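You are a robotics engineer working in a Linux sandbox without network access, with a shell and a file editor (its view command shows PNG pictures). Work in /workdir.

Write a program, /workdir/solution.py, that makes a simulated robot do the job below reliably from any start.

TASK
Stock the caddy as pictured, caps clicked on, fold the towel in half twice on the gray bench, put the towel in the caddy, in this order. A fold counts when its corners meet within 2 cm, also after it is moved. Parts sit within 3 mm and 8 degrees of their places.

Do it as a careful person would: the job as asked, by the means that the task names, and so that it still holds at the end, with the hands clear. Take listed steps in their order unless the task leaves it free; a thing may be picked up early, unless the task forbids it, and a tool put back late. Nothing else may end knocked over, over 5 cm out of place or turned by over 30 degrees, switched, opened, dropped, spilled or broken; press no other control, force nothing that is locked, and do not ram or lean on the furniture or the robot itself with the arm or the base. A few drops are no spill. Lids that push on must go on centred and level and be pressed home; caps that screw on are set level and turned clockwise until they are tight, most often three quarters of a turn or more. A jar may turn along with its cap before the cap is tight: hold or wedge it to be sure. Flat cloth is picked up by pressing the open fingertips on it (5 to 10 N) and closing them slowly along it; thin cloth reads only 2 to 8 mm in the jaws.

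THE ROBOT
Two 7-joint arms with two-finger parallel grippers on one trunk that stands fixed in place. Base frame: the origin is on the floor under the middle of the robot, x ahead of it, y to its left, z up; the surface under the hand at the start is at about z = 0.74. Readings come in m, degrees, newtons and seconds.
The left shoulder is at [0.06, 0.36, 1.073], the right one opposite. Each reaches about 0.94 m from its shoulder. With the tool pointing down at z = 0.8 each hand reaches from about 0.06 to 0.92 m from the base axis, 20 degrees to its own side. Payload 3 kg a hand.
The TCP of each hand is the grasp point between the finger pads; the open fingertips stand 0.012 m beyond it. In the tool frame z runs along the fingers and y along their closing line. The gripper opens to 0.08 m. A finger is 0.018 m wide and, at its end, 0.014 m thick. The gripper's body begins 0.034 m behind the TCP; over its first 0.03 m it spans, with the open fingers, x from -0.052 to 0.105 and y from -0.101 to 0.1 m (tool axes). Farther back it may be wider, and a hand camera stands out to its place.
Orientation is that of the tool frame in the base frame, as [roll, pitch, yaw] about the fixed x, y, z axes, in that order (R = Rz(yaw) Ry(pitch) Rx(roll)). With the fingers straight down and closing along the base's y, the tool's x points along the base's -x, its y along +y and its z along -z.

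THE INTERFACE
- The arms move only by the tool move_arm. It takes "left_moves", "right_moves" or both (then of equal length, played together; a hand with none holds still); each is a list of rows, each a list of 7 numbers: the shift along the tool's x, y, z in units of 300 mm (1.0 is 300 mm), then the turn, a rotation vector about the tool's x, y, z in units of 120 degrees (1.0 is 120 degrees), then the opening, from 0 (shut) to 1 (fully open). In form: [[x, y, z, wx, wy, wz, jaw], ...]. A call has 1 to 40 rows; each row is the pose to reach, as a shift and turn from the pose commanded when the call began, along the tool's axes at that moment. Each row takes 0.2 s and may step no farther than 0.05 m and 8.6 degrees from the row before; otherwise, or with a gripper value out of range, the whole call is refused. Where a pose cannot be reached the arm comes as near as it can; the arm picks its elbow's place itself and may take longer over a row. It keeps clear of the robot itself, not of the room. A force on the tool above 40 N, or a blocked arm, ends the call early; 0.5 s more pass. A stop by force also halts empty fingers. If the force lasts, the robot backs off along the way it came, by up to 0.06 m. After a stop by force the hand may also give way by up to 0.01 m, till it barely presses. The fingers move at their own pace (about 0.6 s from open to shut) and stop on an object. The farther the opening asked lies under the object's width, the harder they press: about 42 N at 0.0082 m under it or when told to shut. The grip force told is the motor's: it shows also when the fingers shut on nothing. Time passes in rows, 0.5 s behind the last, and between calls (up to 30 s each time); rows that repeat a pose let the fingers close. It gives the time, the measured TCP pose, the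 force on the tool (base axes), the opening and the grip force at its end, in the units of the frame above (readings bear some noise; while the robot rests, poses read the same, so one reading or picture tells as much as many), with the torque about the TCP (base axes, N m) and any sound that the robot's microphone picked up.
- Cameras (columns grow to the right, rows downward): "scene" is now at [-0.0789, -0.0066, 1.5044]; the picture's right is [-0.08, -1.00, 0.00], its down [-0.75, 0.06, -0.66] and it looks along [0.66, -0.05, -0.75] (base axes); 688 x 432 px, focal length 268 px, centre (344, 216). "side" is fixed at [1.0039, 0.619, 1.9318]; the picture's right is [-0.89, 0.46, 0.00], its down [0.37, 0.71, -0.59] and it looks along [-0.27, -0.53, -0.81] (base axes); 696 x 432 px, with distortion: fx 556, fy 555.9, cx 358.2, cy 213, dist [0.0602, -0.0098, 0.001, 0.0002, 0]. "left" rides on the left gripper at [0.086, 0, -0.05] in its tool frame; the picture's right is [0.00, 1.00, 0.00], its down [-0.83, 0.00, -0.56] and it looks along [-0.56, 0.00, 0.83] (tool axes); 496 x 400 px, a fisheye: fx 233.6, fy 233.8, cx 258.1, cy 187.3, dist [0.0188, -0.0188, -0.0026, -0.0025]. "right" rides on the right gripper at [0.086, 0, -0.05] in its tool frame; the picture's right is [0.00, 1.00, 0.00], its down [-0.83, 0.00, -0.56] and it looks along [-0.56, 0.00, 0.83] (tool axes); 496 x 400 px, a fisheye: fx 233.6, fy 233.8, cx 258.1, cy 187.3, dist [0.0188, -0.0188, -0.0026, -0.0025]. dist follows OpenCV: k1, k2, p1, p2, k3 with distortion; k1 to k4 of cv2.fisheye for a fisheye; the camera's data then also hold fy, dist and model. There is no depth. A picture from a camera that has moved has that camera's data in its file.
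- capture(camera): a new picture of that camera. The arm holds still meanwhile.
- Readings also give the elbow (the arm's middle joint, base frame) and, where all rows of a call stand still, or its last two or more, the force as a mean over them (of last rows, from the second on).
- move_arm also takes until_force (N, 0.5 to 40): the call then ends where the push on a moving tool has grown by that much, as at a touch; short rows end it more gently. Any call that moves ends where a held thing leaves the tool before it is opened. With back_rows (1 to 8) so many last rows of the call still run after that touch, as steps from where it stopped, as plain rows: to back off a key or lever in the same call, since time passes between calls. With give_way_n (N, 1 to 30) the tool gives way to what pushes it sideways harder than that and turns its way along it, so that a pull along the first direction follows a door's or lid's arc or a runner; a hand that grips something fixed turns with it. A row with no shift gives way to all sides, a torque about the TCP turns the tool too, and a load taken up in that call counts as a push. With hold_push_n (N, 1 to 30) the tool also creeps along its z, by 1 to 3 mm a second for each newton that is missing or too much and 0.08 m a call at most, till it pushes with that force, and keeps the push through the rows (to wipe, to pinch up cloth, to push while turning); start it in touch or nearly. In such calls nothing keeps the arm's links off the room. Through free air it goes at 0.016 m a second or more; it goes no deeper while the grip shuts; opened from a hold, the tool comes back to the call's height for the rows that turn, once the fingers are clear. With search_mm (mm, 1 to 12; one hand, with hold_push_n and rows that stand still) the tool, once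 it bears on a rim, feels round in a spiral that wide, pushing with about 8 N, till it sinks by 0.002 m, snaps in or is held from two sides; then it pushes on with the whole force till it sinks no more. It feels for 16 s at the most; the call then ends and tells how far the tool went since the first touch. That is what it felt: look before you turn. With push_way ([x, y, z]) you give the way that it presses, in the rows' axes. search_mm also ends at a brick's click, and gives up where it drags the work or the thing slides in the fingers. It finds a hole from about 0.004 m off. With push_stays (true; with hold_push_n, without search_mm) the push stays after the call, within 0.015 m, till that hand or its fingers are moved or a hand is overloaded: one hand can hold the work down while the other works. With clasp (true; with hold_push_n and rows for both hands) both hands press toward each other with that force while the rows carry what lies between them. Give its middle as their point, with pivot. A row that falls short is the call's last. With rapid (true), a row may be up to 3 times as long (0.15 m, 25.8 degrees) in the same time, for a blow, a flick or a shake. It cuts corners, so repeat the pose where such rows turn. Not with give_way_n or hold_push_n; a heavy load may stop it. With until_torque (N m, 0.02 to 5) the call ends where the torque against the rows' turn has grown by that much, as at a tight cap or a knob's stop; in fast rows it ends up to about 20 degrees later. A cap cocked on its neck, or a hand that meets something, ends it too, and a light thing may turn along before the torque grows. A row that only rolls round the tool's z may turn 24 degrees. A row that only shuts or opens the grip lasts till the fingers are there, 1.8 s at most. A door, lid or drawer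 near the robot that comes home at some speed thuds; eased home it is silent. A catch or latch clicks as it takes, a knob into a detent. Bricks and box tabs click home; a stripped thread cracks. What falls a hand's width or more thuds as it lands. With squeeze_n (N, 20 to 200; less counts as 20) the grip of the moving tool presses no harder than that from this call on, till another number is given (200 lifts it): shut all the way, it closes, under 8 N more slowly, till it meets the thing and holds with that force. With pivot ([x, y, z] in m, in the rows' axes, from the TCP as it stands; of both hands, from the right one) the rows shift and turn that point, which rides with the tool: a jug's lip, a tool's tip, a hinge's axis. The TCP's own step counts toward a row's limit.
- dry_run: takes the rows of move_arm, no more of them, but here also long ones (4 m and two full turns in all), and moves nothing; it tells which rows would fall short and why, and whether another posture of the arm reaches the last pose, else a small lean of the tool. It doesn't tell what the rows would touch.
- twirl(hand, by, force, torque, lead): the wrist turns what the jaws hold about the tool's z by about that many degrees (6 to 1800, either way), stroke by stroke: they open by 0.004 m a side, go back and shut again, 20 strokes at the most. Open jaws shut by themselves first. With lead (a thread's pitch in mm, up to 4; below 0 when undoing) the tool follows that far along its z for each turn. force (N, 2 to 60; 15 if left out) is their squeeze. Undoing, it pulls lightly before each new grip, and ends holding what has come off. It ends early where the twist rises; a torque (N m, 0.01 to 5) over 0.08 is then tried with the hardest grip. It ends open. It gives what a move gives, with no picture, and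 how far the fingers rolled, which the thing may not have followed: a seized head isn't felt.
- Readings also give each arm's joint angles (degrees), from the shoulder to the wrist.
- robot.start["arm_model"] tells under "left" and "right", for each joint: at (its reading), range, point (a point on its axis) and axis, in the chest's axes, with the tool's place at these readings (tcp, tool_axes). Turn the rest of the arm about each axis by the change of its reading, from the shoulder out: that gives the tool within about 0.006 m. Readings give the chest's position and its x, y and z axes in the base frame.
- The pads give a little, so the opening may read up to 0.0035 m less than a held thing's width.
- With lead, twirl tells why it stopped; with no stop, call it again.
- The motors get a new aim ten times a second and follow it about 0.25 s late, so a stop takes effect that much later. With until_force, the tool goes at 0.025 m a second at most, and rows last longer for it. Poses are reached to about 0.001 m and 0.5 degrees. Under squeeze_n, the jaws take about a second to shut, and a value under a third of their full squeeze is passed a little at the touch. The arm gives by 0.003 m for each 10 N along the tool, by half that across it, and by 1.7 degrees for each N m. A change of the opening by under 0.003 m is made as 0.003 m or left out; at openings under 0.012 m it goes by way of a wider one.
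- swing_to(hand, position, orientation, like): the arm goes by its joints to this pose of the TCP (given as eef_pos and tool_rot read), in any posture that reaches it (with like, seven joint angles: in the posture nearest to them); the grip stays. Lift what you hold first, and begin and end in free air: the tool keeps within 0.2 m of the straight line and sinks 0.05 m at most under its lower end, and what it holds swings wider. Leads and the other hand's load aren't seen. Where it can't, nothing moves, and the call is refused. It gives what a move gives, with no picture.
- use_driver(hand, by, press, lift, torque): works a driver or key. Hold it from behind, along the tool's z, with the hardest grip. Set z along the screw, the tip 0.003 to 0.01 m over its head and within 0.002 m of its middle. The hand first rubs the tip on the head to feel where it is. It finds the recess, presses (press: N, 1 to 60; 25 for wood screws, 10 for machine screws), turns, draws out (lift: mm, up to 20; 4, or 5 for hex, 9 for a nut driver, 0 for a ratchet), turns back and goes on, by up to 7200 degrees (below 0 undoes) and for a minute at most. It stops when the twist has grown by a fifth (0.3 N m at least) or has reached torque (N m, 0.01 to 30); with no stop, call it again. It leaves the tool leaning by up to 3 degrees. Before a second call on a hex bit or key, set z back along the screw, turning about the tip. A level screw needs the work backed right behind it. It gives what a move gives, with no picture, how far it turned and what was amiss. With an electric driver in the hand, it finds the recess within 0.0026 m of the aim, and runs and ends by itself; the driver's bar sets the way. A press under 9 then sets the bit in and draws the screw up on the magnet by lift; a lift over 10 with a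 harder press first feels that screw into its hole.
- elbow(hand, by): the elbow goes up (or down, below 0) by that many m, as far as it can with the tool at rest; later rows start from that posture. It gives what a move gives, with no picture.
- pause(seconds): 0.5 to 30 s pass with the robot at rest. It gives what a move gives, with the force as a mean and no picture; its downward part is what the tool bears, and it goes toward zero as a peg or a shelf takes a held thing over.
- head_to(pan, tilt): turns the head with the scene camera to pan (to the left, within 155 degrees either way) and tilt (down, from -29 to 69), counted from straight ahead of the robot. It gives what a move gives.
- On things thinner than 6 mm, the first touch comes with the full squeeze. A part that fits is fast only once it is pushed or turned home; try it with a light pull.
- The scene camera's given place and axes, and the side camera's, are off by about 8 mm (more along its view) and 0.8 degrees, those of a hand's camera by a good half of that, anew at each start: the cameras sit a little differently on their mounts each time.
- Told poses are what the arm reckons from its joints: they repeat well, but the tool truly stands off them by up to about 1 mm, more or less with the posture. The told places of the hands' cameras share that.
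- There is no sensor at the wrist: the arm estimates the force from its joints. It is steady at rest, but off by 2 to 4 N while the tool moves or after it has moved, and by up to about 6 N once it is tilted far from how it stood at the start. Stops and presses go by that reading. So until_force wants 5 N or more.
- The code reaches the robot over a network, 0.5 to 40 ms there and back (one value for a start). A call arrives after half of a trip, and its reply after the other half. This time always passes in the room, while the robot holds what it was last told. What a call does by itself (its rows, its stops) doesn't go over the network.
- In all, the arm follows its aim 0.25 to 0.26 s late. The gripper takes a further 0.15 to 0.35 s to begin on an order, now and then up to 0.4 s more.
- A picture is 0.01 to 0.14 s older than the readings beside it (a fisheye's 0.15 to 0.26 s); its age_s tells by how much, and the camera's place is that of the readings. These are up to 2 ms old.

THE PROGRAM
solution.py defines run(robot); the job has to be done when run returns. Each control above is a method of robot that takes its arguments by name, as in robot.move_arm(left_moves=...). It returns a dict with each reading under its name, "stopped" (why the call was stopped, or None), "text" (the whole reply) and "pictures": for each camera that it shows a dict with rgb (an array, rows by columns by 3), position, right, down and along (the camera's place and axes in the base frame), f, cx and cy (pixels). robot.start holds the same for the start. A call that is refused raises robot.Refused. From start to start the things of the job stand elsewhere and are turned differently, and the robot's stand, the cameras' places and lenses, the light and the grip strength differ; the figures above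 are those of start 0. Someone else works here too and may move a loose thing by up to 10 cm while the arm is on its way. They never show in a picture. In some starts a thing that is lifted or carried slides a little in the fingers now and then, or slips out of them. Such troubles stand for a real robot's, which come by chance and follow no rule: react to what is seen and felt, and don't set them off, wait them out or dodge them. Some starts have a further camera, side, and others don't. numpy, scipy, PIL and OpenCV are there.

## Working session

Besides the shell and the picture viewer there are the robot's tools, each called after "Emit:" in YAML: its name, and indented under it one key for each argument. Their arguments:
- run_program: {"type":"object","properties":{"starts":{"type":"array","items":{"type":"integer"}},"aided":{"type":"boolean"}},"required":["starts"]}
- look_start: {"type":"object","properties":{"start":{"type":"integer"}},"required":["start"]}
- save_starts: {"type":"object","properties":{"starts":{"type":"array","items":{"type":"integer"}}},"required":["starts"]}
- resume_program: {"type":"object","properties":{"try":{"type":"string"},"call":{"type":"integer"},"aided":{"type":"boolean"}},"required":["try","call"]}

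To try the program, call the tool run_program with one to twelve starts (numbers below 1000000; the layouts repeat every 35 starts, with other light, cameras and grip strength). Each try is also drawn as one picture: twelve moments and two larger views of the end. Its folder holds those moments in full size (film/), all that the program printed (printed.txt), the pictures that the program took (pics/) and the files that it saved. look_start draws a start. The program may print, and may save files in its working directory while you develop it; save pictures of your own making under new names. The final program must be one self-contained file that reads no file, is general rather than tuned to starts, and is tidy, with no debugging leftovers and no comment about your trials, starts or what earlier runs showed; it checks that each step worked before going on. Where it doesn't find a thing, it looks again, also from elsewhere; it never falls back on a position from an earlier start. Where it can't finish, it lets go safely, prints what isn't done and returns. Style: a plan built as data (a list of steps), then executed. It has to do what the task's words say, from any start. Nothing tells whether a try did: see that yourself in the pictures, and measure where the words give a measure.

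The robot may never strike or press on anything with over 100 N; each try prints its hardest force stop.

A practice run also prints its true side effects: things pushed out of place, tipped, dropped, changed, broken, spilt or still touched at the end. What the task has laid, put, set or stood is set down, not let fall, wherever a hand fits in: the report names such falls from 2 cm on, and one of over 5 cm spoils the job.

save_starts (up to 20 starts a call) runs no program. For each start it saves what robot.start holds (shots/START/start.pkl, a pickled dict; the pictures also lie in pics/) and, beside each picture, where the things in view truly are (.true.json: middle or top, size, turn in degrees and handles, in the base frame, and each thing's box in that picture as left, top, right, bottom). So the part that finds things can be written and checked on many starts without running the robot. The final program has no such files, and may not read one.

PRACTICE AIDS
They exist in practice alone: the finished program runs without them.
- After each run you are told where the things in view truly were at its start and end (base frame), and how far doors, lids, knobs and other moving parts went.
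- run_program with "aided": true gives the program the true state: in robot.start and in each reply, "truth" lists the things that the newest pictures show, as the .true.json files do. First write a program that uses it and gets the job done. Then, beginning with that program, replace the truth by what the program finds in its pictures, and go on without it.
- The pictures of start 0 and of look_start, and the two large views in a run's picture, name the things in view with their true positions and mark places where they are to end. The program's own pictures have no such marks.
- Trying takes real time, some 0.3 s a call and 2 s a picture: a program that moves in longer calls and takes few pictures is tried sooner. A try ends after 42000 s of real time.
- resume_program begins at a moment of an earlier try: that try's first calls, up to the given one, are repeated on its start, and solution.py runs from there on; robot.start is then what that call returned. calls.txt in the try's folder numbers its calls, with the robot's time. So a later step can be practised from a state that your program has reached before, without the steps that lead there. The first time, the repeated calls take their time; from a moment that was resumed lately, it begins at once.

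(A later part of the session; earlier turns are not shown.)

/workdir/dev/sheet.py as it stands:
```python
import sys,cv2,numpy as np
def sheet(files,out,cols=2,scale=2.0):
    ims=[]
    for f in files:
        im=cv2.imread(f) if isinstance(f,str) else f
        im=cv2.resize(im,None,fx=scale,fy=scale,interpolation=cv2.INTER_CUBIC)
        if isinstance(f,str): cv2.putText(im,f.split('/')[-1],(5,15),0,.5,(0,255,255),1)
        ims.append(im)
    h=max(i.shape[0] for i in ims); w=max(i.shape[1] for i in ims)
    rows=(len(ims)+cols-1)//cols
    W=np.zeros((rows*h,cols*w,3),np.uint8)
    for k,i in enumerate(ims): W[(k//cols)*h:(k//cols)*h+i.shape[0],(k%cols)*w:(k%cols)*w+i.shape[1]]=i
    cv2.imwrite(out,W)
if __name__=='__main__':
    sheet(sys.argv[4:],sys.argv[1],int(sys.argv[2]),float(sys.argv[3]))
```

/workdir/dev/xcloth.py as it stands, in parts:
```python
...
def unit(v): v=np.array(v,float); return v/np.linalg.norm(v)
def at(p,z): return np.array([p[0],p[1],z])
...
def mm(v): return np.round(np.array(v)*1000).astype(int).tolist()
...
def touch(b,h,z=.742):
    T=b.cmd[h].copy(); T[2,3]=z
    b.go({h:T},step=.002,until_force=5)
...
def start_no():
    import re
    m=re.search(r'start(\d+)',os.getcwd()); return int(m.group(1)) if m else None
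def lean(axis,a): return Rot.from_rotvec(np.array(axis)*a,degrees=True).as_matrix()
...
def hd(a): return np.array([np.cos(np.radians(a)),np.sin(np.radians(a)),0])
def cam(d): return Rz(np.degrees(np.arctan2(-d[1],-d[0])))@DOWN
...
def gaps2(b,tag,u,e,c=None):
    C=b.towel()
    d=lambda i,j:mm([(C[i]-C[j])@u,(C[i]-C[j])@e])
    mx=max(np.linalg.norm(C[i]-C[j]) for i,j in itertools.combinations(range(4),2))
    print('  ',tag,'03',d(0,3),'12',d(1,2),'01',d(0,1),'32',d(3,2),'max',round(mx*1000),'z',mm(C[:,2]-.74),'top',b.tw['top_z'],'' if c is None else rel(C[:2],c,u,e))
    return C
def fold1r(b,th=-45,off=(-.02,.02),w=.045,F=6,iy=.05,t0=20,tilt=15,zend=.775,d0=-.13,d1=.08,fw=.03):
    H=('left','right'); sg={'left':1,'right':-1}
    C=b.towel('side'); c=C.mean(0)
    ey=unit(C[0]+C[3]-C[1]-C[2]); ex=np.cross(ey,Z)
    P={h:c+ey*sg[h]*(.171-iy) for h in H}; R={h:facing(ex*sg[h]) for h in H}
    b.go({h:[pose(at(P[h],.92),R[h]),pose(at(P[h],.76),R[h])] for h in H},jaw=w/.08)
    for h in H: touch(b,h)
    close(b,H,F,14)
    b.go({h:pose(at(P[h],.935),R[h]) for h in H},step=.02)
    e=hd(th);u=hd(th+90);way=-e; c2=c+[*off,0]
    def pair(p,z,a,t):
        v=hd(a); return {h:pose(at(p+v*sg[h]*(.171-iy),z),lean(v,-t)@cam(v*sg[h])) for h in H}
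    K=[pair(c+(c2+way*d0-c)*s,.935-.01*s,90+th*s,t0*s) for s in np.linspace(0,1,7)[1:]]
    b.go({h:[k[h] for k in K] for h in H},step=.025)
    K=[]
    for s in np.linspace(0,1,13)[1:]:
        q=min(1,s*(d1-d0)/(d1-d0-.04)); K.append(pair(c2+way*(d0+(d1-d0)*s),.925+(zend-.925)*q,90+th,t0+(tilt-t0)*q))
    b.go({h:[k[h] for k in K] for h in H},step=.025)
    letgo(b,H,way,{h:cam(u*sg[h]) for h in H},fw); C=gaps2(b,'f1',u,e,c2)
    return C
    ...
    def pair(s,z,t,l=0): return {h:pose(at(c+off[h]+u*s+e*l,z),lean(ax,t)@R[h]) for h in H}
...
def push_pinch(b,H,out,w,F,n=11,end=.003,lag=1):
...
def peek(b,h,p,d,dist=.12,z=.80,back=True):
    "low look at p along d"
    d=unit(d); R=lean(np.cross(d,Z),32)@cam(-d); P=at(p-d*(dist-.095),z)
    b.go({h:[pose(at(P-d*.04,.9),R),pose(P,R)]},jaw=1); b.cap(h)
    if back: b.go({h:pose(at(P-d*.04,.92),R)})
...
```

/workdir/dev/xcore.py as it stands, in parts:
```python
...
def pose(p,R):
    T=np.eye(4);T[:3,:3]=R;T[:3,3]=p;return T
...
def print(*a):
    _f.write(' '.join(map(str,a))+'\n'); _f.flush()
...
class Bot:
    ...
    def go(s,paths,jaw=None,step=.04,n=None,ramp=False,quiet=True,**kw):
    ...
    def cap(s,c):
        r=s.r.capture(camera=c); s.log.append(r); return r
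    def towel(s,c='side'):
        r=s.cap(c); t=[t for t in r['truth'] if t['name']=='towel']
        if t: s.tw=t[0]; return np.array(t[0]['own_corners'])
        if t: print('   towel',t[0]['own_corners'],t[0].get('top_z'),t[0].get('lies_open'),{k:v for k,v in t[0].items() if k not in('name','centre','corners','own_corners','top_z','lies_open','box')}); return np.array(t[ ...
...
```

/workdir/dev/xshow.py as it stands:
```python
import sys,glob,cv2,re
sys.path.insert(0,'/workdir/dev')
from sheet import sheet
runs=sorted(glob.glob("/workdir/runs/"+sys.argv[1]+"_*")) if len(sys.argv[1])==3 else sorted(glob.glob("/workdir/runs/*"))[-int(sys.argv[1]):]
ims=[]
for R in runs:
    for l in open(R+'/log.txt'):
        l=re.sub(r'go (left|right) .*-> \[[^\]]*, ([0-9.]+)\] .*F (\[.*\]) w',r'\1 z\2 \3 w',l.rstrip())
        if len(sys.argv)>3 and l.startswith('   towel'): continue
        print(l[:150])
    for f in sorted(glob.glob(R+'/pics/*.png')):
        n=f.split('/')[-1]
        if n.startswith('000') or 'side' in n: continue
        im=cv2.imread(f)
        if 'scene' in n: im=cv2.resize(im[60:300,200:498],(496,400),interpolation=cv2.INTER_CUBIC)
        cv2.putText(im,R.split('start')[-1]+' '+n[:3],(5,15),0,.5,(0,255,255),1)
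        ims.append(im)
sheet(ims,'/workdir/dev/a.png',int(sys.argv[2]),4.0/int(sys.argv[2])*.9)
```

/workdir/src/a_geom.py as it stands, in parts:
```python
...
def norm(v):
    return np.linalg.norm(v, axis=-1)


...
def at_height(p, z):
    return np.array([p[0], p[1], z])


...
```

View /workdir/dev/a.png

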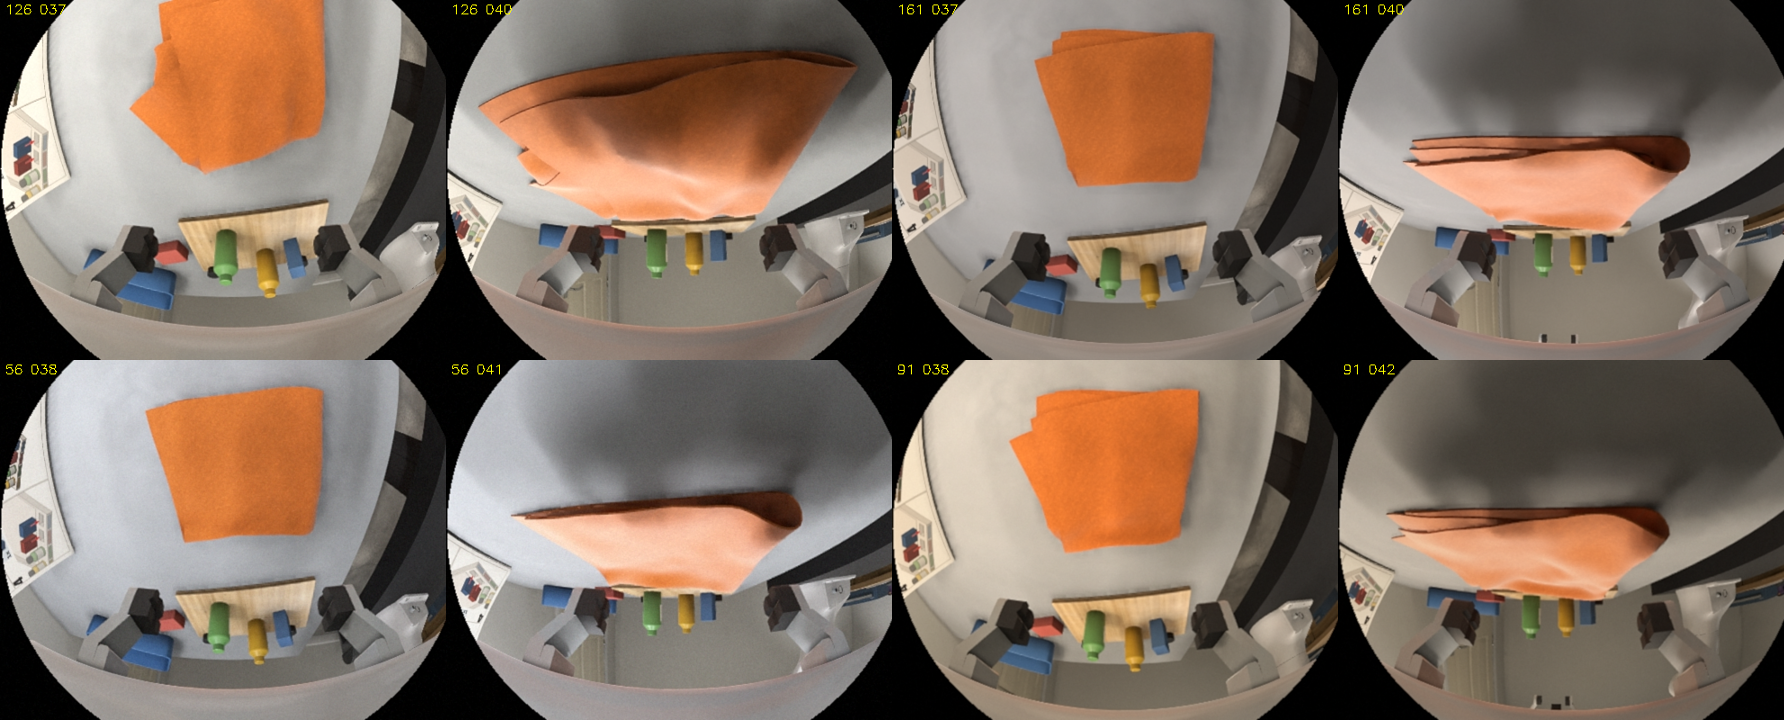

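```bash
cd /workdir; cat > src/b_camera.py <<'E'


# ---------------------------------------------------------------- cameras

class View:
    """One picture with the place and lens of its camera."""

    def __init__(self, picture, hand=None):
        self.rgb = np.asarray(picture["rgb"])
        self.hand = hand
        self.eye = np.array(picture["position"], float)
        axes = np.array([picture["right"], picture["down"], picture["along"]], float)
        u, _, vt = np.linalg.svd(axes)
        self.axes = u @ vt
        self.focal = np.array([picture["f"], picture.get("fy", picture["f"])])
        self.centre = np.array([picture["cx"], picture["cy"]])
        self.fisheye = picture.get("model") == "fisheye"
        self.dist = np.array(picture["dist"][:4]) if self.fisheye else np.zeros(4)
        self.size = np.array(self.rgb.shape[1::-1])

    def bend(self, angle):
        return angle * (1 + sum(k * angle ** (2 * i + 2) for i, k in enumerate(self.dist)))

    def project(self, points):
        c = (np.asarray(points) - self.eye) @ self.axes.T
        r = np.maximum(norm(c[..., :2]), 1e-9)
        angle = np.minimum(np.arctan2(r, c[..., 2]), 1.5)
        radius = self.bend(angle) if self.fisheye else np.tan(angle)
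        return c[..., :2] * (radius / r)[..., None] * self.focal + self.centre

    def rays(self, pixels):
        d = (np.asarray(pixels, float) - self.centre) / self.focal
        r = np.maximum(norm(d), 1e-9)
        angle = np.arctan(r)
        if self.fisheye:
            table = np.linspace(0, 1.4, 400)
            angle = np.interp(r, self.bend(table), table)
        return np.concatenate([d * (np.sin(angle) / r)[..., None], np.cos(angle)[..., None]], -1) @ self.axes

    def on_plane(self, pixels, z):
        d = self.rays(pixels)
        return self.eye + d * ((z - self.eye[2]) / np.minimum(d[..., 2], -1e-3))[..., None]

    def sample(self, points, image=None):
        """The picture's values at a two-dimensional array of places."""
        px = self.project(points).astype(np.float32)
        return cv2.remap(self.rgb if image is None else image, px[..., 0], px[..., 1], cv2.INTER_LINEAR)
E
cat > dev/lib.py <<'E'
import sys,json,glob,pickle,os
sys.path.insert(0,'/workdir/dev')
for f in sorted(glob.glob('/workdir/src/[ab]_*.py')): exec(open(f).read())
from sheet import sheet
np.set_printoptions(precision=4,suppress=True,linewidth=200)
def load(f):
    d=json.load(open(f[:-4]+'.json')); d['rgb']=cv2.imread(f)[...,::-1].copy(); return View(d)
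def top(v,c,u,z,half=(.2,.2),res=.001):
    "rectified: picture up = u"
    e=np.cross(u,Z); a=np.arange(half[0],-half[0],-res); b=np.arange(-half[1],half[1],res)
    P=at_height(c,z)+a[:,None,None]*u+b[None,:,None]*e
    return v.sample(P)[...,::-1].copy()
E
ls runs/026_start56/pics | head -20; cat runs/026_start56/pics/038_right.json
cat dev/xcore.py dev/xcloth.py > solution.py
python3 - <<'E'
import re
s=open('/workdir/dev/xcloth.py').read()
s=s.replace("d0=-.13,d1=.08,fw=.03):\n    H=('left','right'); sg={'left':1,'right':-1}\n    C=b.towel('side'); c=C.mean(0)\n    ey=unit(C[0]+C[3]-C[1]-C[2]); ex=np.cross(ey,Z)","d0=-.13,d1=.08,fw=.03,side=0,sp=1):\n    H=('left','right'); sg={'left':1,'right':-1}\n    C=b.towel('side'); c=C.mean(0)\n    ey=unit(C[0]+C[3]-C[1]-C[2]); ex=np.cross(ey,Z)")
s=s.replace("K=[pair(c+(c2+way*d0-c)*s,","K=[pair(c+(c2+way*d0-u*side-c)*s,")
s=s.replace("K.append(pair(c2+way*(d0+(d1-d0)*s),.925","K.append(pair(c2+way*(d0+(d1-d0)*s)-u*side*(1-q),.925")
s+='''
def topviews(b,C,u,e):
    c=C.mean(0)-e*.083
    b.go({'left':pose(at(c+u*.17-e*.2,.98),cam(-e)),'right':pose(at(c-u*.16-e*.01,.86),cam(e))},jaw=1); b.cap('right')
    b.go({'right':pose(at(c+u*.16-e*.01,.86),cam(e)),'left':pose(at(c+u*.2-e*.3,.98),cam(-e))}); b.cap('right')
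    json.dump([C.tolist(),u.tolist()],open('C.json','w'))
'''
open('/workdir/dev/xcloth.py','w').write(s)
E
cat dev/xcore.py dev/xcloth.py > solution.py; cat >> solution.py <<'E'
def run(robot):
    b=Bot(robot); s=start_no()
    p={56:dict(side=.05),91:dict(side=-.05),126:dict(side=0,iy=.035)}[s]
    print('P',s,p)
    C=fold1r(b,th=-50,**p); u=hd(40); topviews(b,C,u,np.cross(u,Z))
E
```

```text
000_left.json
000_left.png
000_right.json
000_right.png
000_scene.json
000_scene.png
000_side.json
000_side.png
001_side.json
001_side.png
015_side.json
015_side.png
025_side.json
025_side.png
027_side.json
027_side.png
031_side.json
031_side.png
034_side.json
034_side.png
{"position": [0.5025, -0.0964, 0.9696], "right": [-0.9999, -0.0104, -0.0005], "down": [-0.0088, 0.8295, 0.5586], "along": [-0.0055, 0.5585, -0.8295], "f": 233.6, "cx": 258.1, "cy": 187.3, "fy": 233.8, "dist": [0.0188, -0.0188, -0.0026, -0.0025], "model": "fisheye", "age_s": 0.2}
```

Emit:
run_program:
  starts: [56,91,126]
  aided: true

```text
start 56: the program ran to its end; ended at 29 s after 15 calls; force stops 0; side effects: none; picture: runs/027_start56/film.png
truly, at the start (base frame, m): polish bottle middle [0.456, 0.285, 0.795], turned -171.0 degrees; cleaner bottle middle [0.526, 0.227, 0.795], turned -155.0 degrees; red buffing block middle [0.635, 0.286, 0.752], turned 112.0 degrees; blue buffing block middle [0.41, 0.26, 0.782], turned 111.0 degrees; black bottle cap middle [0.555, 0.343, 0.76], turned 122.0 degrees; black bottle cap middle [0.38, 0.314, 0.76], turned 120.0 degrees; towel middle [0.517, -0.071, 0.741], its own corners [[0.343, 0.109, 0.741], [0.342, -0.233, 0.741], [0.683, -0.243, 0.741], [0.684, 0.1, 0.741]], 100% lying open; gray bench top [0.697, -0.07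, 0.74], turned 90.0 degrees; caddy top [0.531, -0.4, 0.746], turned -90.0 degrees; care goods board middle [0.472, 0.258, 0.746], turned -81.0 degrees; caddy middle [0.502, -0.4, 0.752], turned -90.0 degrees; towel tub middle [0.767, 0.415, 0.77], turned -107.0 degrees; care kit leaflet middle [0.855, -0.105, 0.873], turned -97.0 degrees
truly, at the end (base frame, m): polish bottle middle [0.456, 0.285, 0.795], turned -171.0 degrees; cleaner bottle middle [0.526, 0.227, 0.795], turned -155.0 degrees; red buffing block middle [0.635, 0.286, 0.752], turned 112.0 degrees; blue buffing block middle [0.41, 0.26, 0.782], turned 111.0 degrees; black bottle cap middle [0.555, 0.343, 0.76], turned 122.0 degrees; black bottle cap middle [0.38, 0.314, 0.76], turned 120.0 degrees; towel middle [0.481, -0.036, 0.742], its own corners [[0.67, 0.017, 0.741], [0.406, -0.202, 0.741], [0.408, -0.208, 0.743], [0.661, 0.014, 0.743]], 54% lying open; gray bench top [0.697, -0.07, 0.74], turned 90.0 degrees; caddy top [0.531, -0.4, 0.746], turned -90.0 degrees; care goods board middle [0.472, 0.258, 0.746], turned -81.0 degrees; care kit leaflet middle [0.855, -0.105, 0.873], turned -97.0 degrees; towel tub middle [0.767, 0.415, 0.77], turned -107.0 degrees

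start 91: the program ran to its end; ended at 37 s after 15 calls; force stops 0; side effects: none; picture: runs/027_start91/film.png
truly, at the start (base frame, m): polish bottle middle [0.456, 0.285, 0.795], turned -171.0 degrees; cleaner bottle middle [0.526, 0.227, 0.795], turned -155.0 degrees; red buffing block middle [0.635, 0.286, 0.752], turned 112.0 degrees; blue buffing block middle [0.41, 0.26, 0.782], turned 111.0 degrees; black bottle cap middle [0.555, 0.343, 0.76], turned 122.0 degrees; black bottle cap middle [0.38, 0.314, 0.76], turned 120.0 degrees; towel middle [0.517, -0.071, 0.741], its own corners [[0.343, 0.109, 0.741], [0.342, -0.233, 0.741], [0.683, -0.243, 0.741], [0.684, 0.1, 0.741]], 100% lying open; gray bench top [0.697, -0.07, 0.74], turned 90.0 degrees; caddy top [0.531, -0.4, 0.746], turned -90.0 degrees; care goods board middle [0.472, 0.258, 0.746], turned -81.0 degrees; caddy middle [0.502, -0.4, 0.752], turned -90.0 degrees; towel tub middle [0.767, 0.415, 0.77], turned -107.0 degrees; care kit leaflet middle [0.855, -0.105, 0.873], turned -97.0 degrees
truly, at the end (base frame, m): polish bottle middle [0.456, 0.285, 0.795], turned -171.0 degrees; cleaner bottle middle [0.526, 0.227, 0.795], turned -155.0 degrees; red buffing block middle [0.635, 0.286, 0.752], turned 112.0 degrees; blue buffing block middle [0.41, 0.26, 0.782], turned 111.0 degrees; black bottle cap middle [0.555, 0.343, 0.76], turned 122.0 degrees; black bottle cap middle [0.38, 0.314, 0.76], turned 120.0 degrees; towel middle [0.481, -0.037, 0.742], its own corners [[0.669, 0.021, 0.741], [0.409, -0.203, 0.741], [0.405, -0.211, 0.742], [0.661, 0.013, 0.743]], 54% lying open; gray bench top [0.697, -0.07, 0.74], turned 90.0 degrees; caddy top [0.531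, -0.4, 0.746], turned -90.0 degrees; care goods board middle [0.472, 0.258, 0.746], turned -81.0 degrees; care kit leaflet middle [0.855, -0.105, 0.873], turned -97.0 degrees; towel tub middle [0.767, 0.415, 0.77], turned -107.0 degrees

start 126: the program ran to its end; ended at 31 s after 15 calls; force stops 0; side effects: none; picture: runs/027_start126/film.png
truly, at the start (base frame, m): polish bottle middle [0.456, 0.285, 0.795], turned -171.0 degrees; cleaner bottle middle [0.526, 0.227, 0.795], turned -155.0 degrees; red buffing block middle [0.635, 0.286, 0.752], turned 112.0 degrees; blue buffing block middle [0.41, 0.26, 0.782], turned 111.0 degrees; black bottle cap middle [0.555, 0.343, 0.76], turned 122.0 degrees; black bottle cap middle [0.38, 0.314, 0.76], turned 120.0 degrees; towel middle [0.517, -0.071, 0.741], its own corners [[0.343, 0.109, 0.741], [0.342, -0.233, 0.741], [0.683, -0.243, 0.741], [0.684, 0.1, 0.741]], 100% lying open; gray bench top [0.697, -0.07, 0.74], turned 90.0 degrees; caddy top [0.531, -0.4, 0.746], turned -90.0 degrees; care goods board middle [0.472, 0.258, 0.746], turned -81.0 degrees; caddy middle [0.502, -0.4, 0.752], turned -90.0 degrees; towel tub middle [0.767, 0.415, 0.77], turned -107.0 degrees; care kit leaflet middle [0.855, -0.105, 0.873], turned -97.0 degrees
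truly, at the end (base frame, m): polish bottle middle [0.456, 0.285, 0.795], turned -171.0 degrees; cleaner bottle middle [0.526, 0.227, 0.795], turned -155.0 degrees; red buffing block middle [0.635, 0.286, 0.752], turned 112.0 degrees; blue buffing block middle [0.41, 0.26, 0.782], turned 111.0 degrees; black bottle cap middle [0.555, 0.343, 0.76], turned 122.0 degrees; black bottle cap middle [0.38, 0.314, 0.76], turned 120.0 degrees; towel middle [0.483, -0.036, 0.742], its own corners [[0.671, 0.019, 0.741], [0.408, -0.201, 0.741], [0.405, -0.21, 0.742], [0.664, 0.016, 0.743]], 54% lying open; gray bench top [0.697, -0.07, 0.74], turned 90.0 degrees; caddy top [0.531, -0.4, 0.746], turned -90.0 degrees; care goods board middle [0.472, 0.258, 0.746], turned -81.0 degrees; care kit leaflet middle [0.855, -0.105, 0.873], turned -97.0 degrees; towel tub middle [0.767, 0.415, 0.77], turned -107.0 degrees
```

```bash
cd /workdir; cat > dev/xtop.py <<'E'
from lib import *
ims=[]
for R in sorted(glob.glob('/workdir/runs/'+sys.argv[1]+'_*')):
    print(open(R+'/log.txt').read())
    C,u=map(np.array,json.load(open(R+'/C.json'))); e=np.cross(u,Z)
    for f,k in zip(sorted(glob.glob(R+'/pics/*right.png'))[-2:],([1,2],[0,3])):
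        c=C[k].mean(0)-e*.08
        im=top(load(f),c,u,.743,(.05,.11),.0004)
        for p in C[k]: cv2.circle(im,(int(((p-c)@e+.11)/.0004),int((.05-(p-c)@u)/.0004)),3,(255,0,0),1)
        for a in range(0,250,25): cv2.line(im,(0,a),(8,a),(0,0,0))
        ims.append(im)
sheet(ims,'/workdir/dev/a.png',2,1.4)
E
python3 dev/xtop.py 027
```

```text
P 126 {'side': 0, 'iy': 0.035}
   pinch [(0.0024, 24.1, 0.754), (0.0024, 23.7, 0.7545)] None
   f1 03 [7, 2] 12 [8, -5] 01 [343, 1] 32 [344, -7] max 351 z [1, 1, 2, 3] top 0.757 [[179, 64], [-164, 64]]

P 56 {'side': 0.05}
   pinch [(0.0021, 41.3, 0.7539), (0.0021, 41.1, 0.7535)] None
   f1 03 [9, 3] 12 [2, -6] 01 [343, 2] 32 [337, -7] max 345 z [1, 1, 3, 3] top 0.757 [[177, 65], [-166, 63]]

P 91 {'side': -0.05}
   pinch [(0.0022, 27.2, 0.7538), (0.0022, 27.5, 0.7539)] None
   f1 03 [11, -1] 12 [8, -4] 01 [343, -4] 32 [340, -7] max 351 z [1, 1, 2, 3] top 0.757 [[178, 61], [-165, 66]]
```

View /workdir/dev/a.png

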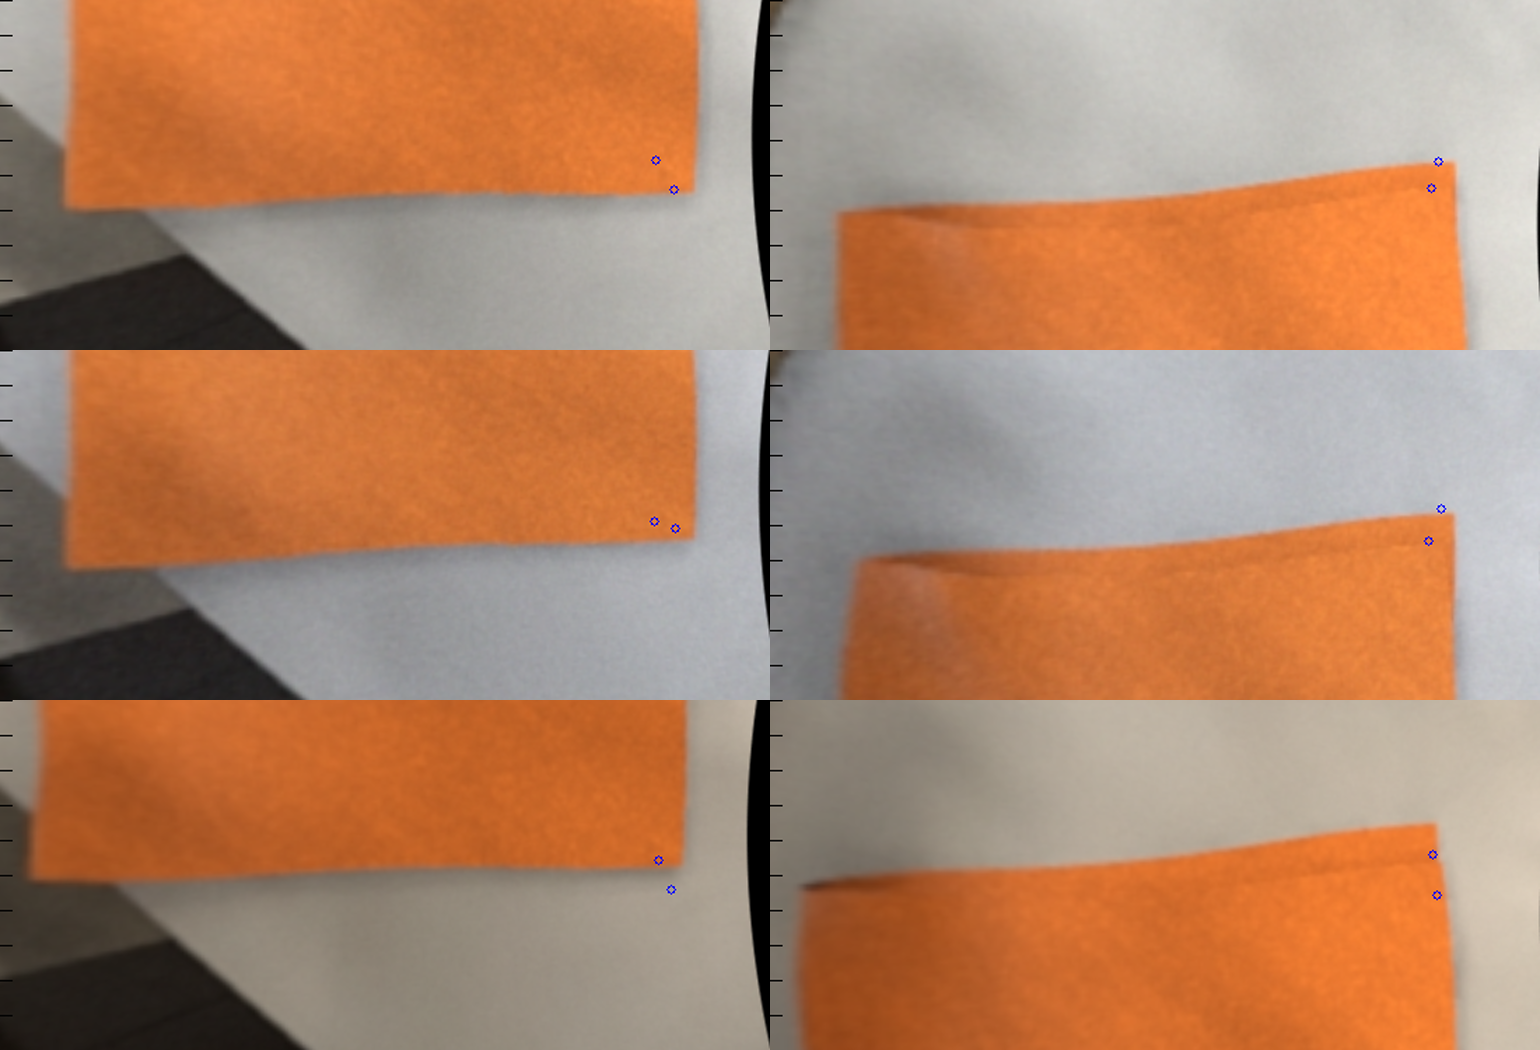

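```bash
cd /workdir; cat >> dev/xcloth.py <<'E'
def fold2f(b,C,u,rR=.0485,rL=.058,w=.058,F=10,tip=3,k=.7,tilt=10,zend=.772,short=.042,aL=22,aR=0,i0=.02,i1=.02,W=.163,rj=.75,lat=.004,iron=.763,sq=200,pk=True,stroke=.095):
    H=('left','right'); e=np.cross(u,Z); c=C.mean(0); A=(C[0]+C[3])/2; A=A+u*((C[0]-A)@u)
    off={'right':-e*i0,'left':-e*(W-i1)}; reach={'right':rR,'left':rL}
    ax=np.cross(Z,u); R={'right':lean(u,aR)@cam(e),'left':lean(u,-aL)@cam(-e)}
    Rt={h:lean(ax,tip)@R[h] for h in H}
    P={h:A+off[h]-u*(reach[h]-w/2) for h in H}
    b.go({'left':pose(at(P['left']-e*.12,.93),cam(-e)),'right':pose(at(P['right']+e*.06-u*.1,.93),cam(e))},jaw=w/.08,squeeze_n=sq)
    b.go({h:[pose(at(P[h]+(off[h]+e*W/2)*.3,.84),Rt[h]),pose(at(P[h],.77),Rt[h])] for h in H})
    for h in H: touch(b,h)
    push_pinch(b,H,u,w,F)
    C1=b.towel(); print('   moved',mm((C1-C)@u),mm((C1-C)@e),'z',mm(C1[:,2]-.74))
    if pk: b.cap('right')
    S={h:b.cmd[h][:3,3].copy() for h in H}
    B=(C1[1]+C1[2])/2; l=(B-A)@e+lat; L=(S['right']-B)@u-short
    def pair(s,z,t,l): return {h:pose(at(S[h]-u*s+e*l,z),lean(ax,t)@R[h]) for h in H}
    def run(K,step=.025): b.go({h:[k[h] for k in K] for h in H},step=step)
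    z0=S['right'][2]
    run([pair(L/2*(1-np.cos(t)),z0+(zend-z0)*t/np.pi+k*L/2*np.sin(t),-tilt*t/np.pi,l*t/np.pi) for t in np.linspace(0,np.pi,17)[1:]],.02)
    gaps2(b,'held',u,e); print('   w',[b.last[h+'_gripper_width'] for h in H])
    b.go({h:b.cmd[h] for h in H},n=5,jaw=rj); gaps2(b,'open',u,e)
    if pk: b.cap('right')
    run([pair(L,iron,0,l),pair(L+stroke,iron,0,l)],.008)
    b.go({h:pose(b.cmd[h][:3,3]+Z*.08,R[h]) for h in H},step=.015)
    C=b.towel(); m=C.mean(0)+u*.083-e*.083
    b.go({'left':pose(at(m-e*.2+u*.2,.98),cam(-e))})
    b.go({'right':pose(at(m+e*.0,.90),cam(e))},jaw=1); b.cap('right'); C=gaps2(b,'f2',u,e)
    if pk: peek(b,'right',C.mean(0)+u*.05,-e,dist=.08)
    return C,u,e
E
cat dev/xcore.py dev/xcloth.py > solution.py; cat >> solution.py <<'E'
def run(robot):
    b=Bot(robot); s=start_no()
    p={56:dict(),91:dict(iron=.760),126:dict(rR=.051,rL=.061,w=.062),161:dict(F=6,iron=.766)}[s]
    print('P',s,p)
    C=fold1r(b,th=-60,iy=.035,off=(-.01,.02)); fold2f(b,C,hd(30),**p)
E
```

```text
(no output)
```

Emit:
run_program:
  starts: [56,91,126,161]
  aided: true

```text
start 56: the program ran to its end; ended at 62 s after 33 calls; force stops 1, the hardest at 110 N; side effects: none; picture: runs/028_start56/film.png
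truly, at the start (base frame, m): polish bottle middle [0.456, 0.285, 0.795], turned -171.0 degrees; cleaner bottle middle [0.526, 0.227, 0.795], turned -155.0 degrees; red buffing block middle [0.635, 0.286, 0.752], turned 112.0 degrees; blue buffing block middle [0.41, 0.26, 0.782], turned 111.0 degrees; black bottle cap middle [0.555, 0.343, 0.76], turned 122.0 degrees; black bottle cap middle [0.38, 0.314, 0.76], turned 120.0 degrees; towel middle [0.517, -0.071, 0.741], its own corners [[0.343, 0.109, 0.741], [0.342, -0.233, 0.741], [0.683, -0.243, 0.741], [0.684, 0.1, 0.741]], 100% lying open; gray bench top [0.697, -0.07, 0.74], turned 90.0 degrees; caddy top [0.531, -0.4, 0.746], turned -90.0 degrees; care goods board middle [0.472, 0.258, 0.746], turned -81.0 degrees; caddy middle [0.502, -0.4, 0.752], turned -90.0 degrees; towel tub middle [0.767, 0.415, 0.77], turned -107.0 degrees; care kit leaflet middle [0.855, -0.105, 0.873], turned -97.0 degrees
truly, at the end (base frame, m): polish bottle middle [0.456, 0.285, 0.795], turned -171.0 degrees; cleaner bottle middle [0.525, 0.227, 0.795], turned -157.0 degrees; red buffing block middle [0.635, 0.286, 0.752], turned 112.0 degrees; blue buffing block middle [0.41, 0.26, 0.782], turned 111.0 degrees; black bottle cap middle [0.555, 0.343, 0.76], turned 122.0 degrees; black bottle cap middle [0.38, 0.314, 0.76], turned 120.0 degrees; towel middle [0.439, -0.089, 0.748], its own corners [[0.398, -0.191, 0.749], [0.397, -0.192, 0.741], [0.389, -0.197, 0.742], [0.393, -0.189, 0.75]], 28% lying open; gray bench top [0.697, -0.07, 0.74], turned 90.0 degrees; caddy top [0.531, -0.4, 0.746], turned -90.0 degrees; care goods board middle [0.472, 0.258, 0.746], turned -81.0 degrees; caddy middle [0.502, -0.4, 0.752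], turned -90.0 degrees; towel tub middle [0.767, 0.415, 0.77], turned -107.0 degrees; care kit leaflet middle [0.855, -0.105, 0.873], turned -97.0 degrees

start 91: the program ran to its end; ended at 65 s after 33 calls; force stops 1, the hardest at 110 N; side effects: none; picture: runs/028_start91/film.png
truly, at the start (base frame, m): polish bottle middle [0.456, 0.285, 0.795], turned -171.0 degrees; cleaner bottle middle [0.526, 0.227, 0.795], turned -155.0 degrees; red buffing block middle [0.635, 0.286, 0.752], turned 112.0 degrees; blue buffing block middle [0.41, 0.26, 0.782], turned 111.0 degrees; black bottle cap middle [0.555, 0.343, 0.76], turned 122.0 degrees; black bottle cap middle [0.38, 0.314, 0.76], turned 120.0 degrees; towel middle [0.517, -0.071, 0.741], its own corners [[0.343, 0.109, 0.741], [0.342, -0.233, 0.741], [0.683, -0.243, 0.741], [0.684, 0.1, 0.741]], 100% lying open; gray bench top [0.697, -0.07, 0.74], turned 90.0 degrees; caddy top [0.531, -0.4, 0.746], turned -90.0 degrees; care goods board middle [0.472, 0.258, 0.746], turned -81.0 degrees; caddy middle [0.502, -0.4, 0.752], turned -90.0 degrees; towel tub middle [0.767, 0.415, 0.77], turned -107.0 degrees; care kit leaflet middle [0.855, -0.105, 0.873], turned -97.0 degrees
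truly, at the end (base frame, m): polish bottle middle [0.456, 0.285, 0.795], turned -171.0 degrees; cleaner bottle middle [0.525, 0.227, 0.795], turned -157.0 degrees; red buffing block middle [0.635, 0.286, 0.752], turned 112.0 degrees; blue buffing block middle [0.41, 0.26, 0.782], turned 111.0 degrees; black bottle cap middle [0.555, 0.343, 0.76], turned 122.0 degrees; black bottle cap middle [0.38, 0.314, 0.76], turned 120.0 degrees; towel middle [0.435, -0.083, 0.748], its own corners [[0.387, -0.185, 0.748], [0.389, -0.183, 0.741], [0.381, -0.187, 0.743], [0.383, -0.182, 0.747]], 28% lying open; gray bench top [0.697, -0.07, 0.74], turned 90.0 degrees; caddy top [0.531, -0.4, 0.746], turned -90.0 degrees; care goods board middle [0.472, 0.258, 0.746], turned -81.0 degrees; caddy middle [0.502, -0.4, 0.752], turned -90.0 degrees; towel tub middle [0.767, 0.415, 0.77], turned -107.0 degrees; care kit leaflet middle [0.855, -0.105, 0.873], turned -97.0 degrees

start 126: the program ran to its end; ended at 64 s after 33 calls; force stops 1, the hardest at 110 N; side effects: none; picture: runs/028_start126/film.png
truly, at the start (base frame, m): polish bottle middle [0.456, 0.285, 0.795], turned -171.0 degrees; cleaner bottle middle [0.526, 0.227, 0.795], turned -155.0 degrees; red buffing block middle [0.635, 0.286, 0.752], turned 112.0 degrees; blue buffing block middle [0.41, 0.26, 0.782], turned 111.0 degrees; black bottle cap middle [0.555, 0.343, 0.76], turned 122.0 degrees; black bottle cap middle [0.38, 0.314, 0.76], turned 120.0 degrees; towel middle [0.517, -0.071, 0.741], its own corners [[0.343, 0.109, 0.741], [0.342, -0.233, 0.741], [0.683, -0.243, 0.741], [0.684, 0.1, 0.741]], 100% lying open; gray bench top [0.697, -0.07, 0.74], turned 90.0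 degrees; caddy top [0.531, -0.4, 0.746], turned -90.0 degrees; care goods board middle [0.472, 0.258, 0.746], turned -81.0 degrees; caddy middle [0.502, -0.4, 0.752], turned -90.0 degrees; towel tub middle [0.767, 0.415, 0.77], turned -107.0 degrees; care kit leaflet middle [0.855, -0.105, 0.873], turned -97.0 degrees
truly, at the end (base frame, m): polish bottle middle [0.456, 0.285, 0.795], turned -171.0 degrees; cleaner bottle middle [0.525, 0.227, 0.795], turned -157.0 degrees; red buffing block middle [0.635, 0.286, 0.752], turned 112.0 degrees; blue buffing block middle [0.41, 0.26, 0.782], turned 111.0 degrees; black bottle cap middle [0.555, 0.343, 0.76], turned 122.0 degrees; black bottle cap middle [0.38, 0.314, 0.76], turned 120.0 degrees; towel middle [0.435, -0.081, 0.749], its own corners [[0.391, -0.183, 0.754], [0.395, -0.181, 0.741], [0.389, -0.188, 0.743], [0.386, -0.183, 0.746]], 28% lying open; gray bench top [0.697, -0.07, 0.74], turned 90.0 degrees; caddy top [0.531, -0.4, 0.746], turned -90.0 degrees; care goods board middle [0.472, 0.258, 0.746], turned -81.0 degrees; caddy middle [0.502, -0.4, 0.752], turned -90.0 degrees; towel tub middle [0.767, 0.415, 0.77], turned -107.0 degrees; care kit leaflet middle [0.855, -0.105, 0.873], turned -97.0 degrees

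start 161: the program ran to its end; ended at 63 s after 33 calls; force stops 1, the hardest at 98 N; side effects: none; picture: runs/028_start161/film.png
truly, at the start (base frame, m): polish bottle middle [0.456, 0.285, 0.795], turned -171.0 degrees; cleaner bottle middle [0.526, 0.227, 0.795], turned -155.0 degrees; red buffing block middle [0.635, 0.286, 0.752], turned 112.0 degrees; blue buffing block middle [0.41, 0.26, 0.782], turned 111.0 degrees; black bottle cap middle [0.555, 0.343, 0.76], turned 122.0 degrees; black bottle cap middle [0.38, 0.314, 0.76], turned 120.0 degrees; towel middle [0.517, -0.071, 0.741], its own corners [[0.343, 0.109, 0.741], [0.342, -0.233, 0.741], [0.683, -0.243, 0.741], [0.684, 0.1, 0.741]], 100% lying open; gray bench top [0.697, -0.07, 0.74], turned 90.0 degrees; caddy top [0.531, -0.4, 0.746], turned -90.0 degrees; care goods board middle [0.472, 0.258, 0.746], turned -81.0 degrees; caddy middle [0.502, -0.4, 0.752], turned -90.0 degrees; towel tub middle [0.767, 0.415, 0.77], turned -107.0 degrees; care kit leaflet middle [0.855, -0.105, 0.873], turned -97.0 degrees
truly, at the end (base frame, m): polish bottle middle [0.456, 0.285, 0.795], turned -171.0 degrees; cleaner bottle middle [0.525, 0.227, 0.795], turned -158.0 degrees; red buffing block middle [0.635, 0.286, 0.752], turned 112.0 degrees; blue buffing block middle [0.41, 0.26, 0.782], turned 111.0 degrees; black bottle cap middle [0.555, 0.343, 0.76], turned 122.0 degrees; black bottle cap middle [0.38, 0.314, 0.76], turned 120.0 degrees; towel middle [0.429, -0.081, 0.748], its own corners [[0.384, -0.183, 0.752], [0.386, -0.183, 0.741], [0.378, -0.188, 0.742], [0.377, -0.18, 0.751]], 28% lying open; gray bench top [0.697, -0.07, 0.74], turned 90.0 degrees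; caddy top [0.531, -0.4, 0.746], turned -90.0 degrees; care goods board middle [0.472, 0.258, 0.746], turned -81.0 degrees; caddy middle [0.502, -0.4, 0.752], turned -90.0 degrees; towel tub middle [0.767, 0.415, 0.77], turned -107.0 degrees; care kit leaflet middle [0.855, -0.105, 0.873], turned -97.0 degrees
```

```bash
cd /workdir; python3 dev/xshow.py 4 4
```

```text
P 126 {'rR': 0.051, 'rL': 0.061, 'w': 0.062}
   pinch [(0.0024, 24.0, 0.754), (0.0024, 24.2, 0.7545)] None
   f1 03 [8, 0] 12 [9, -3] 01 [343, 0] 32 [343, -3] max 351 z [1, 1, 2, 3] top 0.757 [[178, 62], [-165, 61]]
   ppinch [(0.0, 18.5), (0.0035, 23.8)]
   moved [-48, 4, 4, -35] [0, 3, 3, 1] z [1, 1, 2, 34]
   held 03 [2, 0] 12 [9, -3] 01 [37, 6] 32 [43, 3] max 63 z [16, 1, 2, 48] top 0.791
   w [0.0, 0.0035]
   open 03 [25, 5] 12 [8, -4] 01 [31, 9] 32 [14, 0] max 41 z [15, 1, 2, 27] top 0.792
   f2 03 [4, 3] 12 [9, -3] 01 [-4, 0] 32 [0, -6] max 14 z [14, 1, 3, 6] top 0.792
P 161 {'F': 6, 'iron': 0.766}
   pinch [(0.0022, 29.5, 0.7537), (0.0022, 29.0, 0.7535)] None
   f1 03 [9, 2] 12 [8, 0] 01 [343, 3] 32 [341, 1] max 351 z [1, 1, 2, 3] top 0.758 [[173, 62], [-169, 59]]
   ppinch [(0.0, 22.6), (0.0031, 29.1)]
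   moved [-47, 2, 2, -37] [-1, 0, 1, -3] z [1, 1, 2, 33]
   held 03 [7, 4] 12 [9, 0] 01 [42, 5] 32 [45, 0] max 64 z [17, 1, 2, 48] top 0.792
   w [0.0, 0.0031]
   open 03 [20, 7] 12 [9, 0] 01 [30, 8] 32 [19, 1] max 45 z [23, 1, 2, 33] top 0.792
   f2 03 [5, 6] 12 [9, 0] 01 [-2, -1] 32 [3, -7] max 14 z [12, 1, 2, 11] top 0.791
P 56 {}
   pinch [(0.0022, 41.3, 0.7542), (0.0022, 41.1, 0.7537)] None
   f1 03 [11, 1] 12 [8, -1] 01 [343, -4] 32 [340, -6] max 351 z [1, 1, 2, 3] top 0.758 [[176, 65], [-167, 69]]
   ppinch [(0.0, 32.3), (0.0036, 14.3)]
   moved [-43, 7, 6, -31] [-1, 3, 4, -3] z [1, 1, 2, 33]
   held 03 [5, 3] 12 [10, -1] 01 [42, 5] 32 [47, 1] max 64 z [15, 1, 2, 45] top 0.794
   w [0.0, 0.0035]
   open 03 [21, 5] 12 [9, 0] 01 [32, 7] 32 [20, 1] max 45 z [20, 1, 2, 27] top 0.794
   f2 03 [3, 4] 12 [9, 0] 01 [1, 0] 32 [7, -5] max 13 z [9, 1, 2, 10] top 0.793
P 91 {'iron': 0.76}
   pinch [(0.0023, 27.0, 0.7539), (0.0023, 26.8, 0.7539)] None
   f1 03 [11, 2] 12 [9, 0] 01 [343, -6] 32 [342, -8] max 353 z [1, 1, 2, 3] top 0.757 [[183, 57], [-160, 64]]
   ppinch [(0.0, 21.0), (0.004, 10.1)]
   moved [-45, 5, 5, -33] [-2, 3, 3, -2] z [1, 1, 2, 33]
   held 03 [6, 2] 12 [9, 0] 01 [39, 5] 32 [42, 3] max 61 z [16, 1, 2, 46] top 0.793
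   w [0.0, 0.0038]
   open 03 [23, 5] 12 [9, 0] 01 [30, 7] 32 [16, 1] max 44 z [19, 1, 2, 27] top 0.793
   f2 03 [2, 5] 12 [9, 1] 01 [-3, 1] 32 [4, -3] max 9 z [8, 1, 3, 7] top 0.791
```

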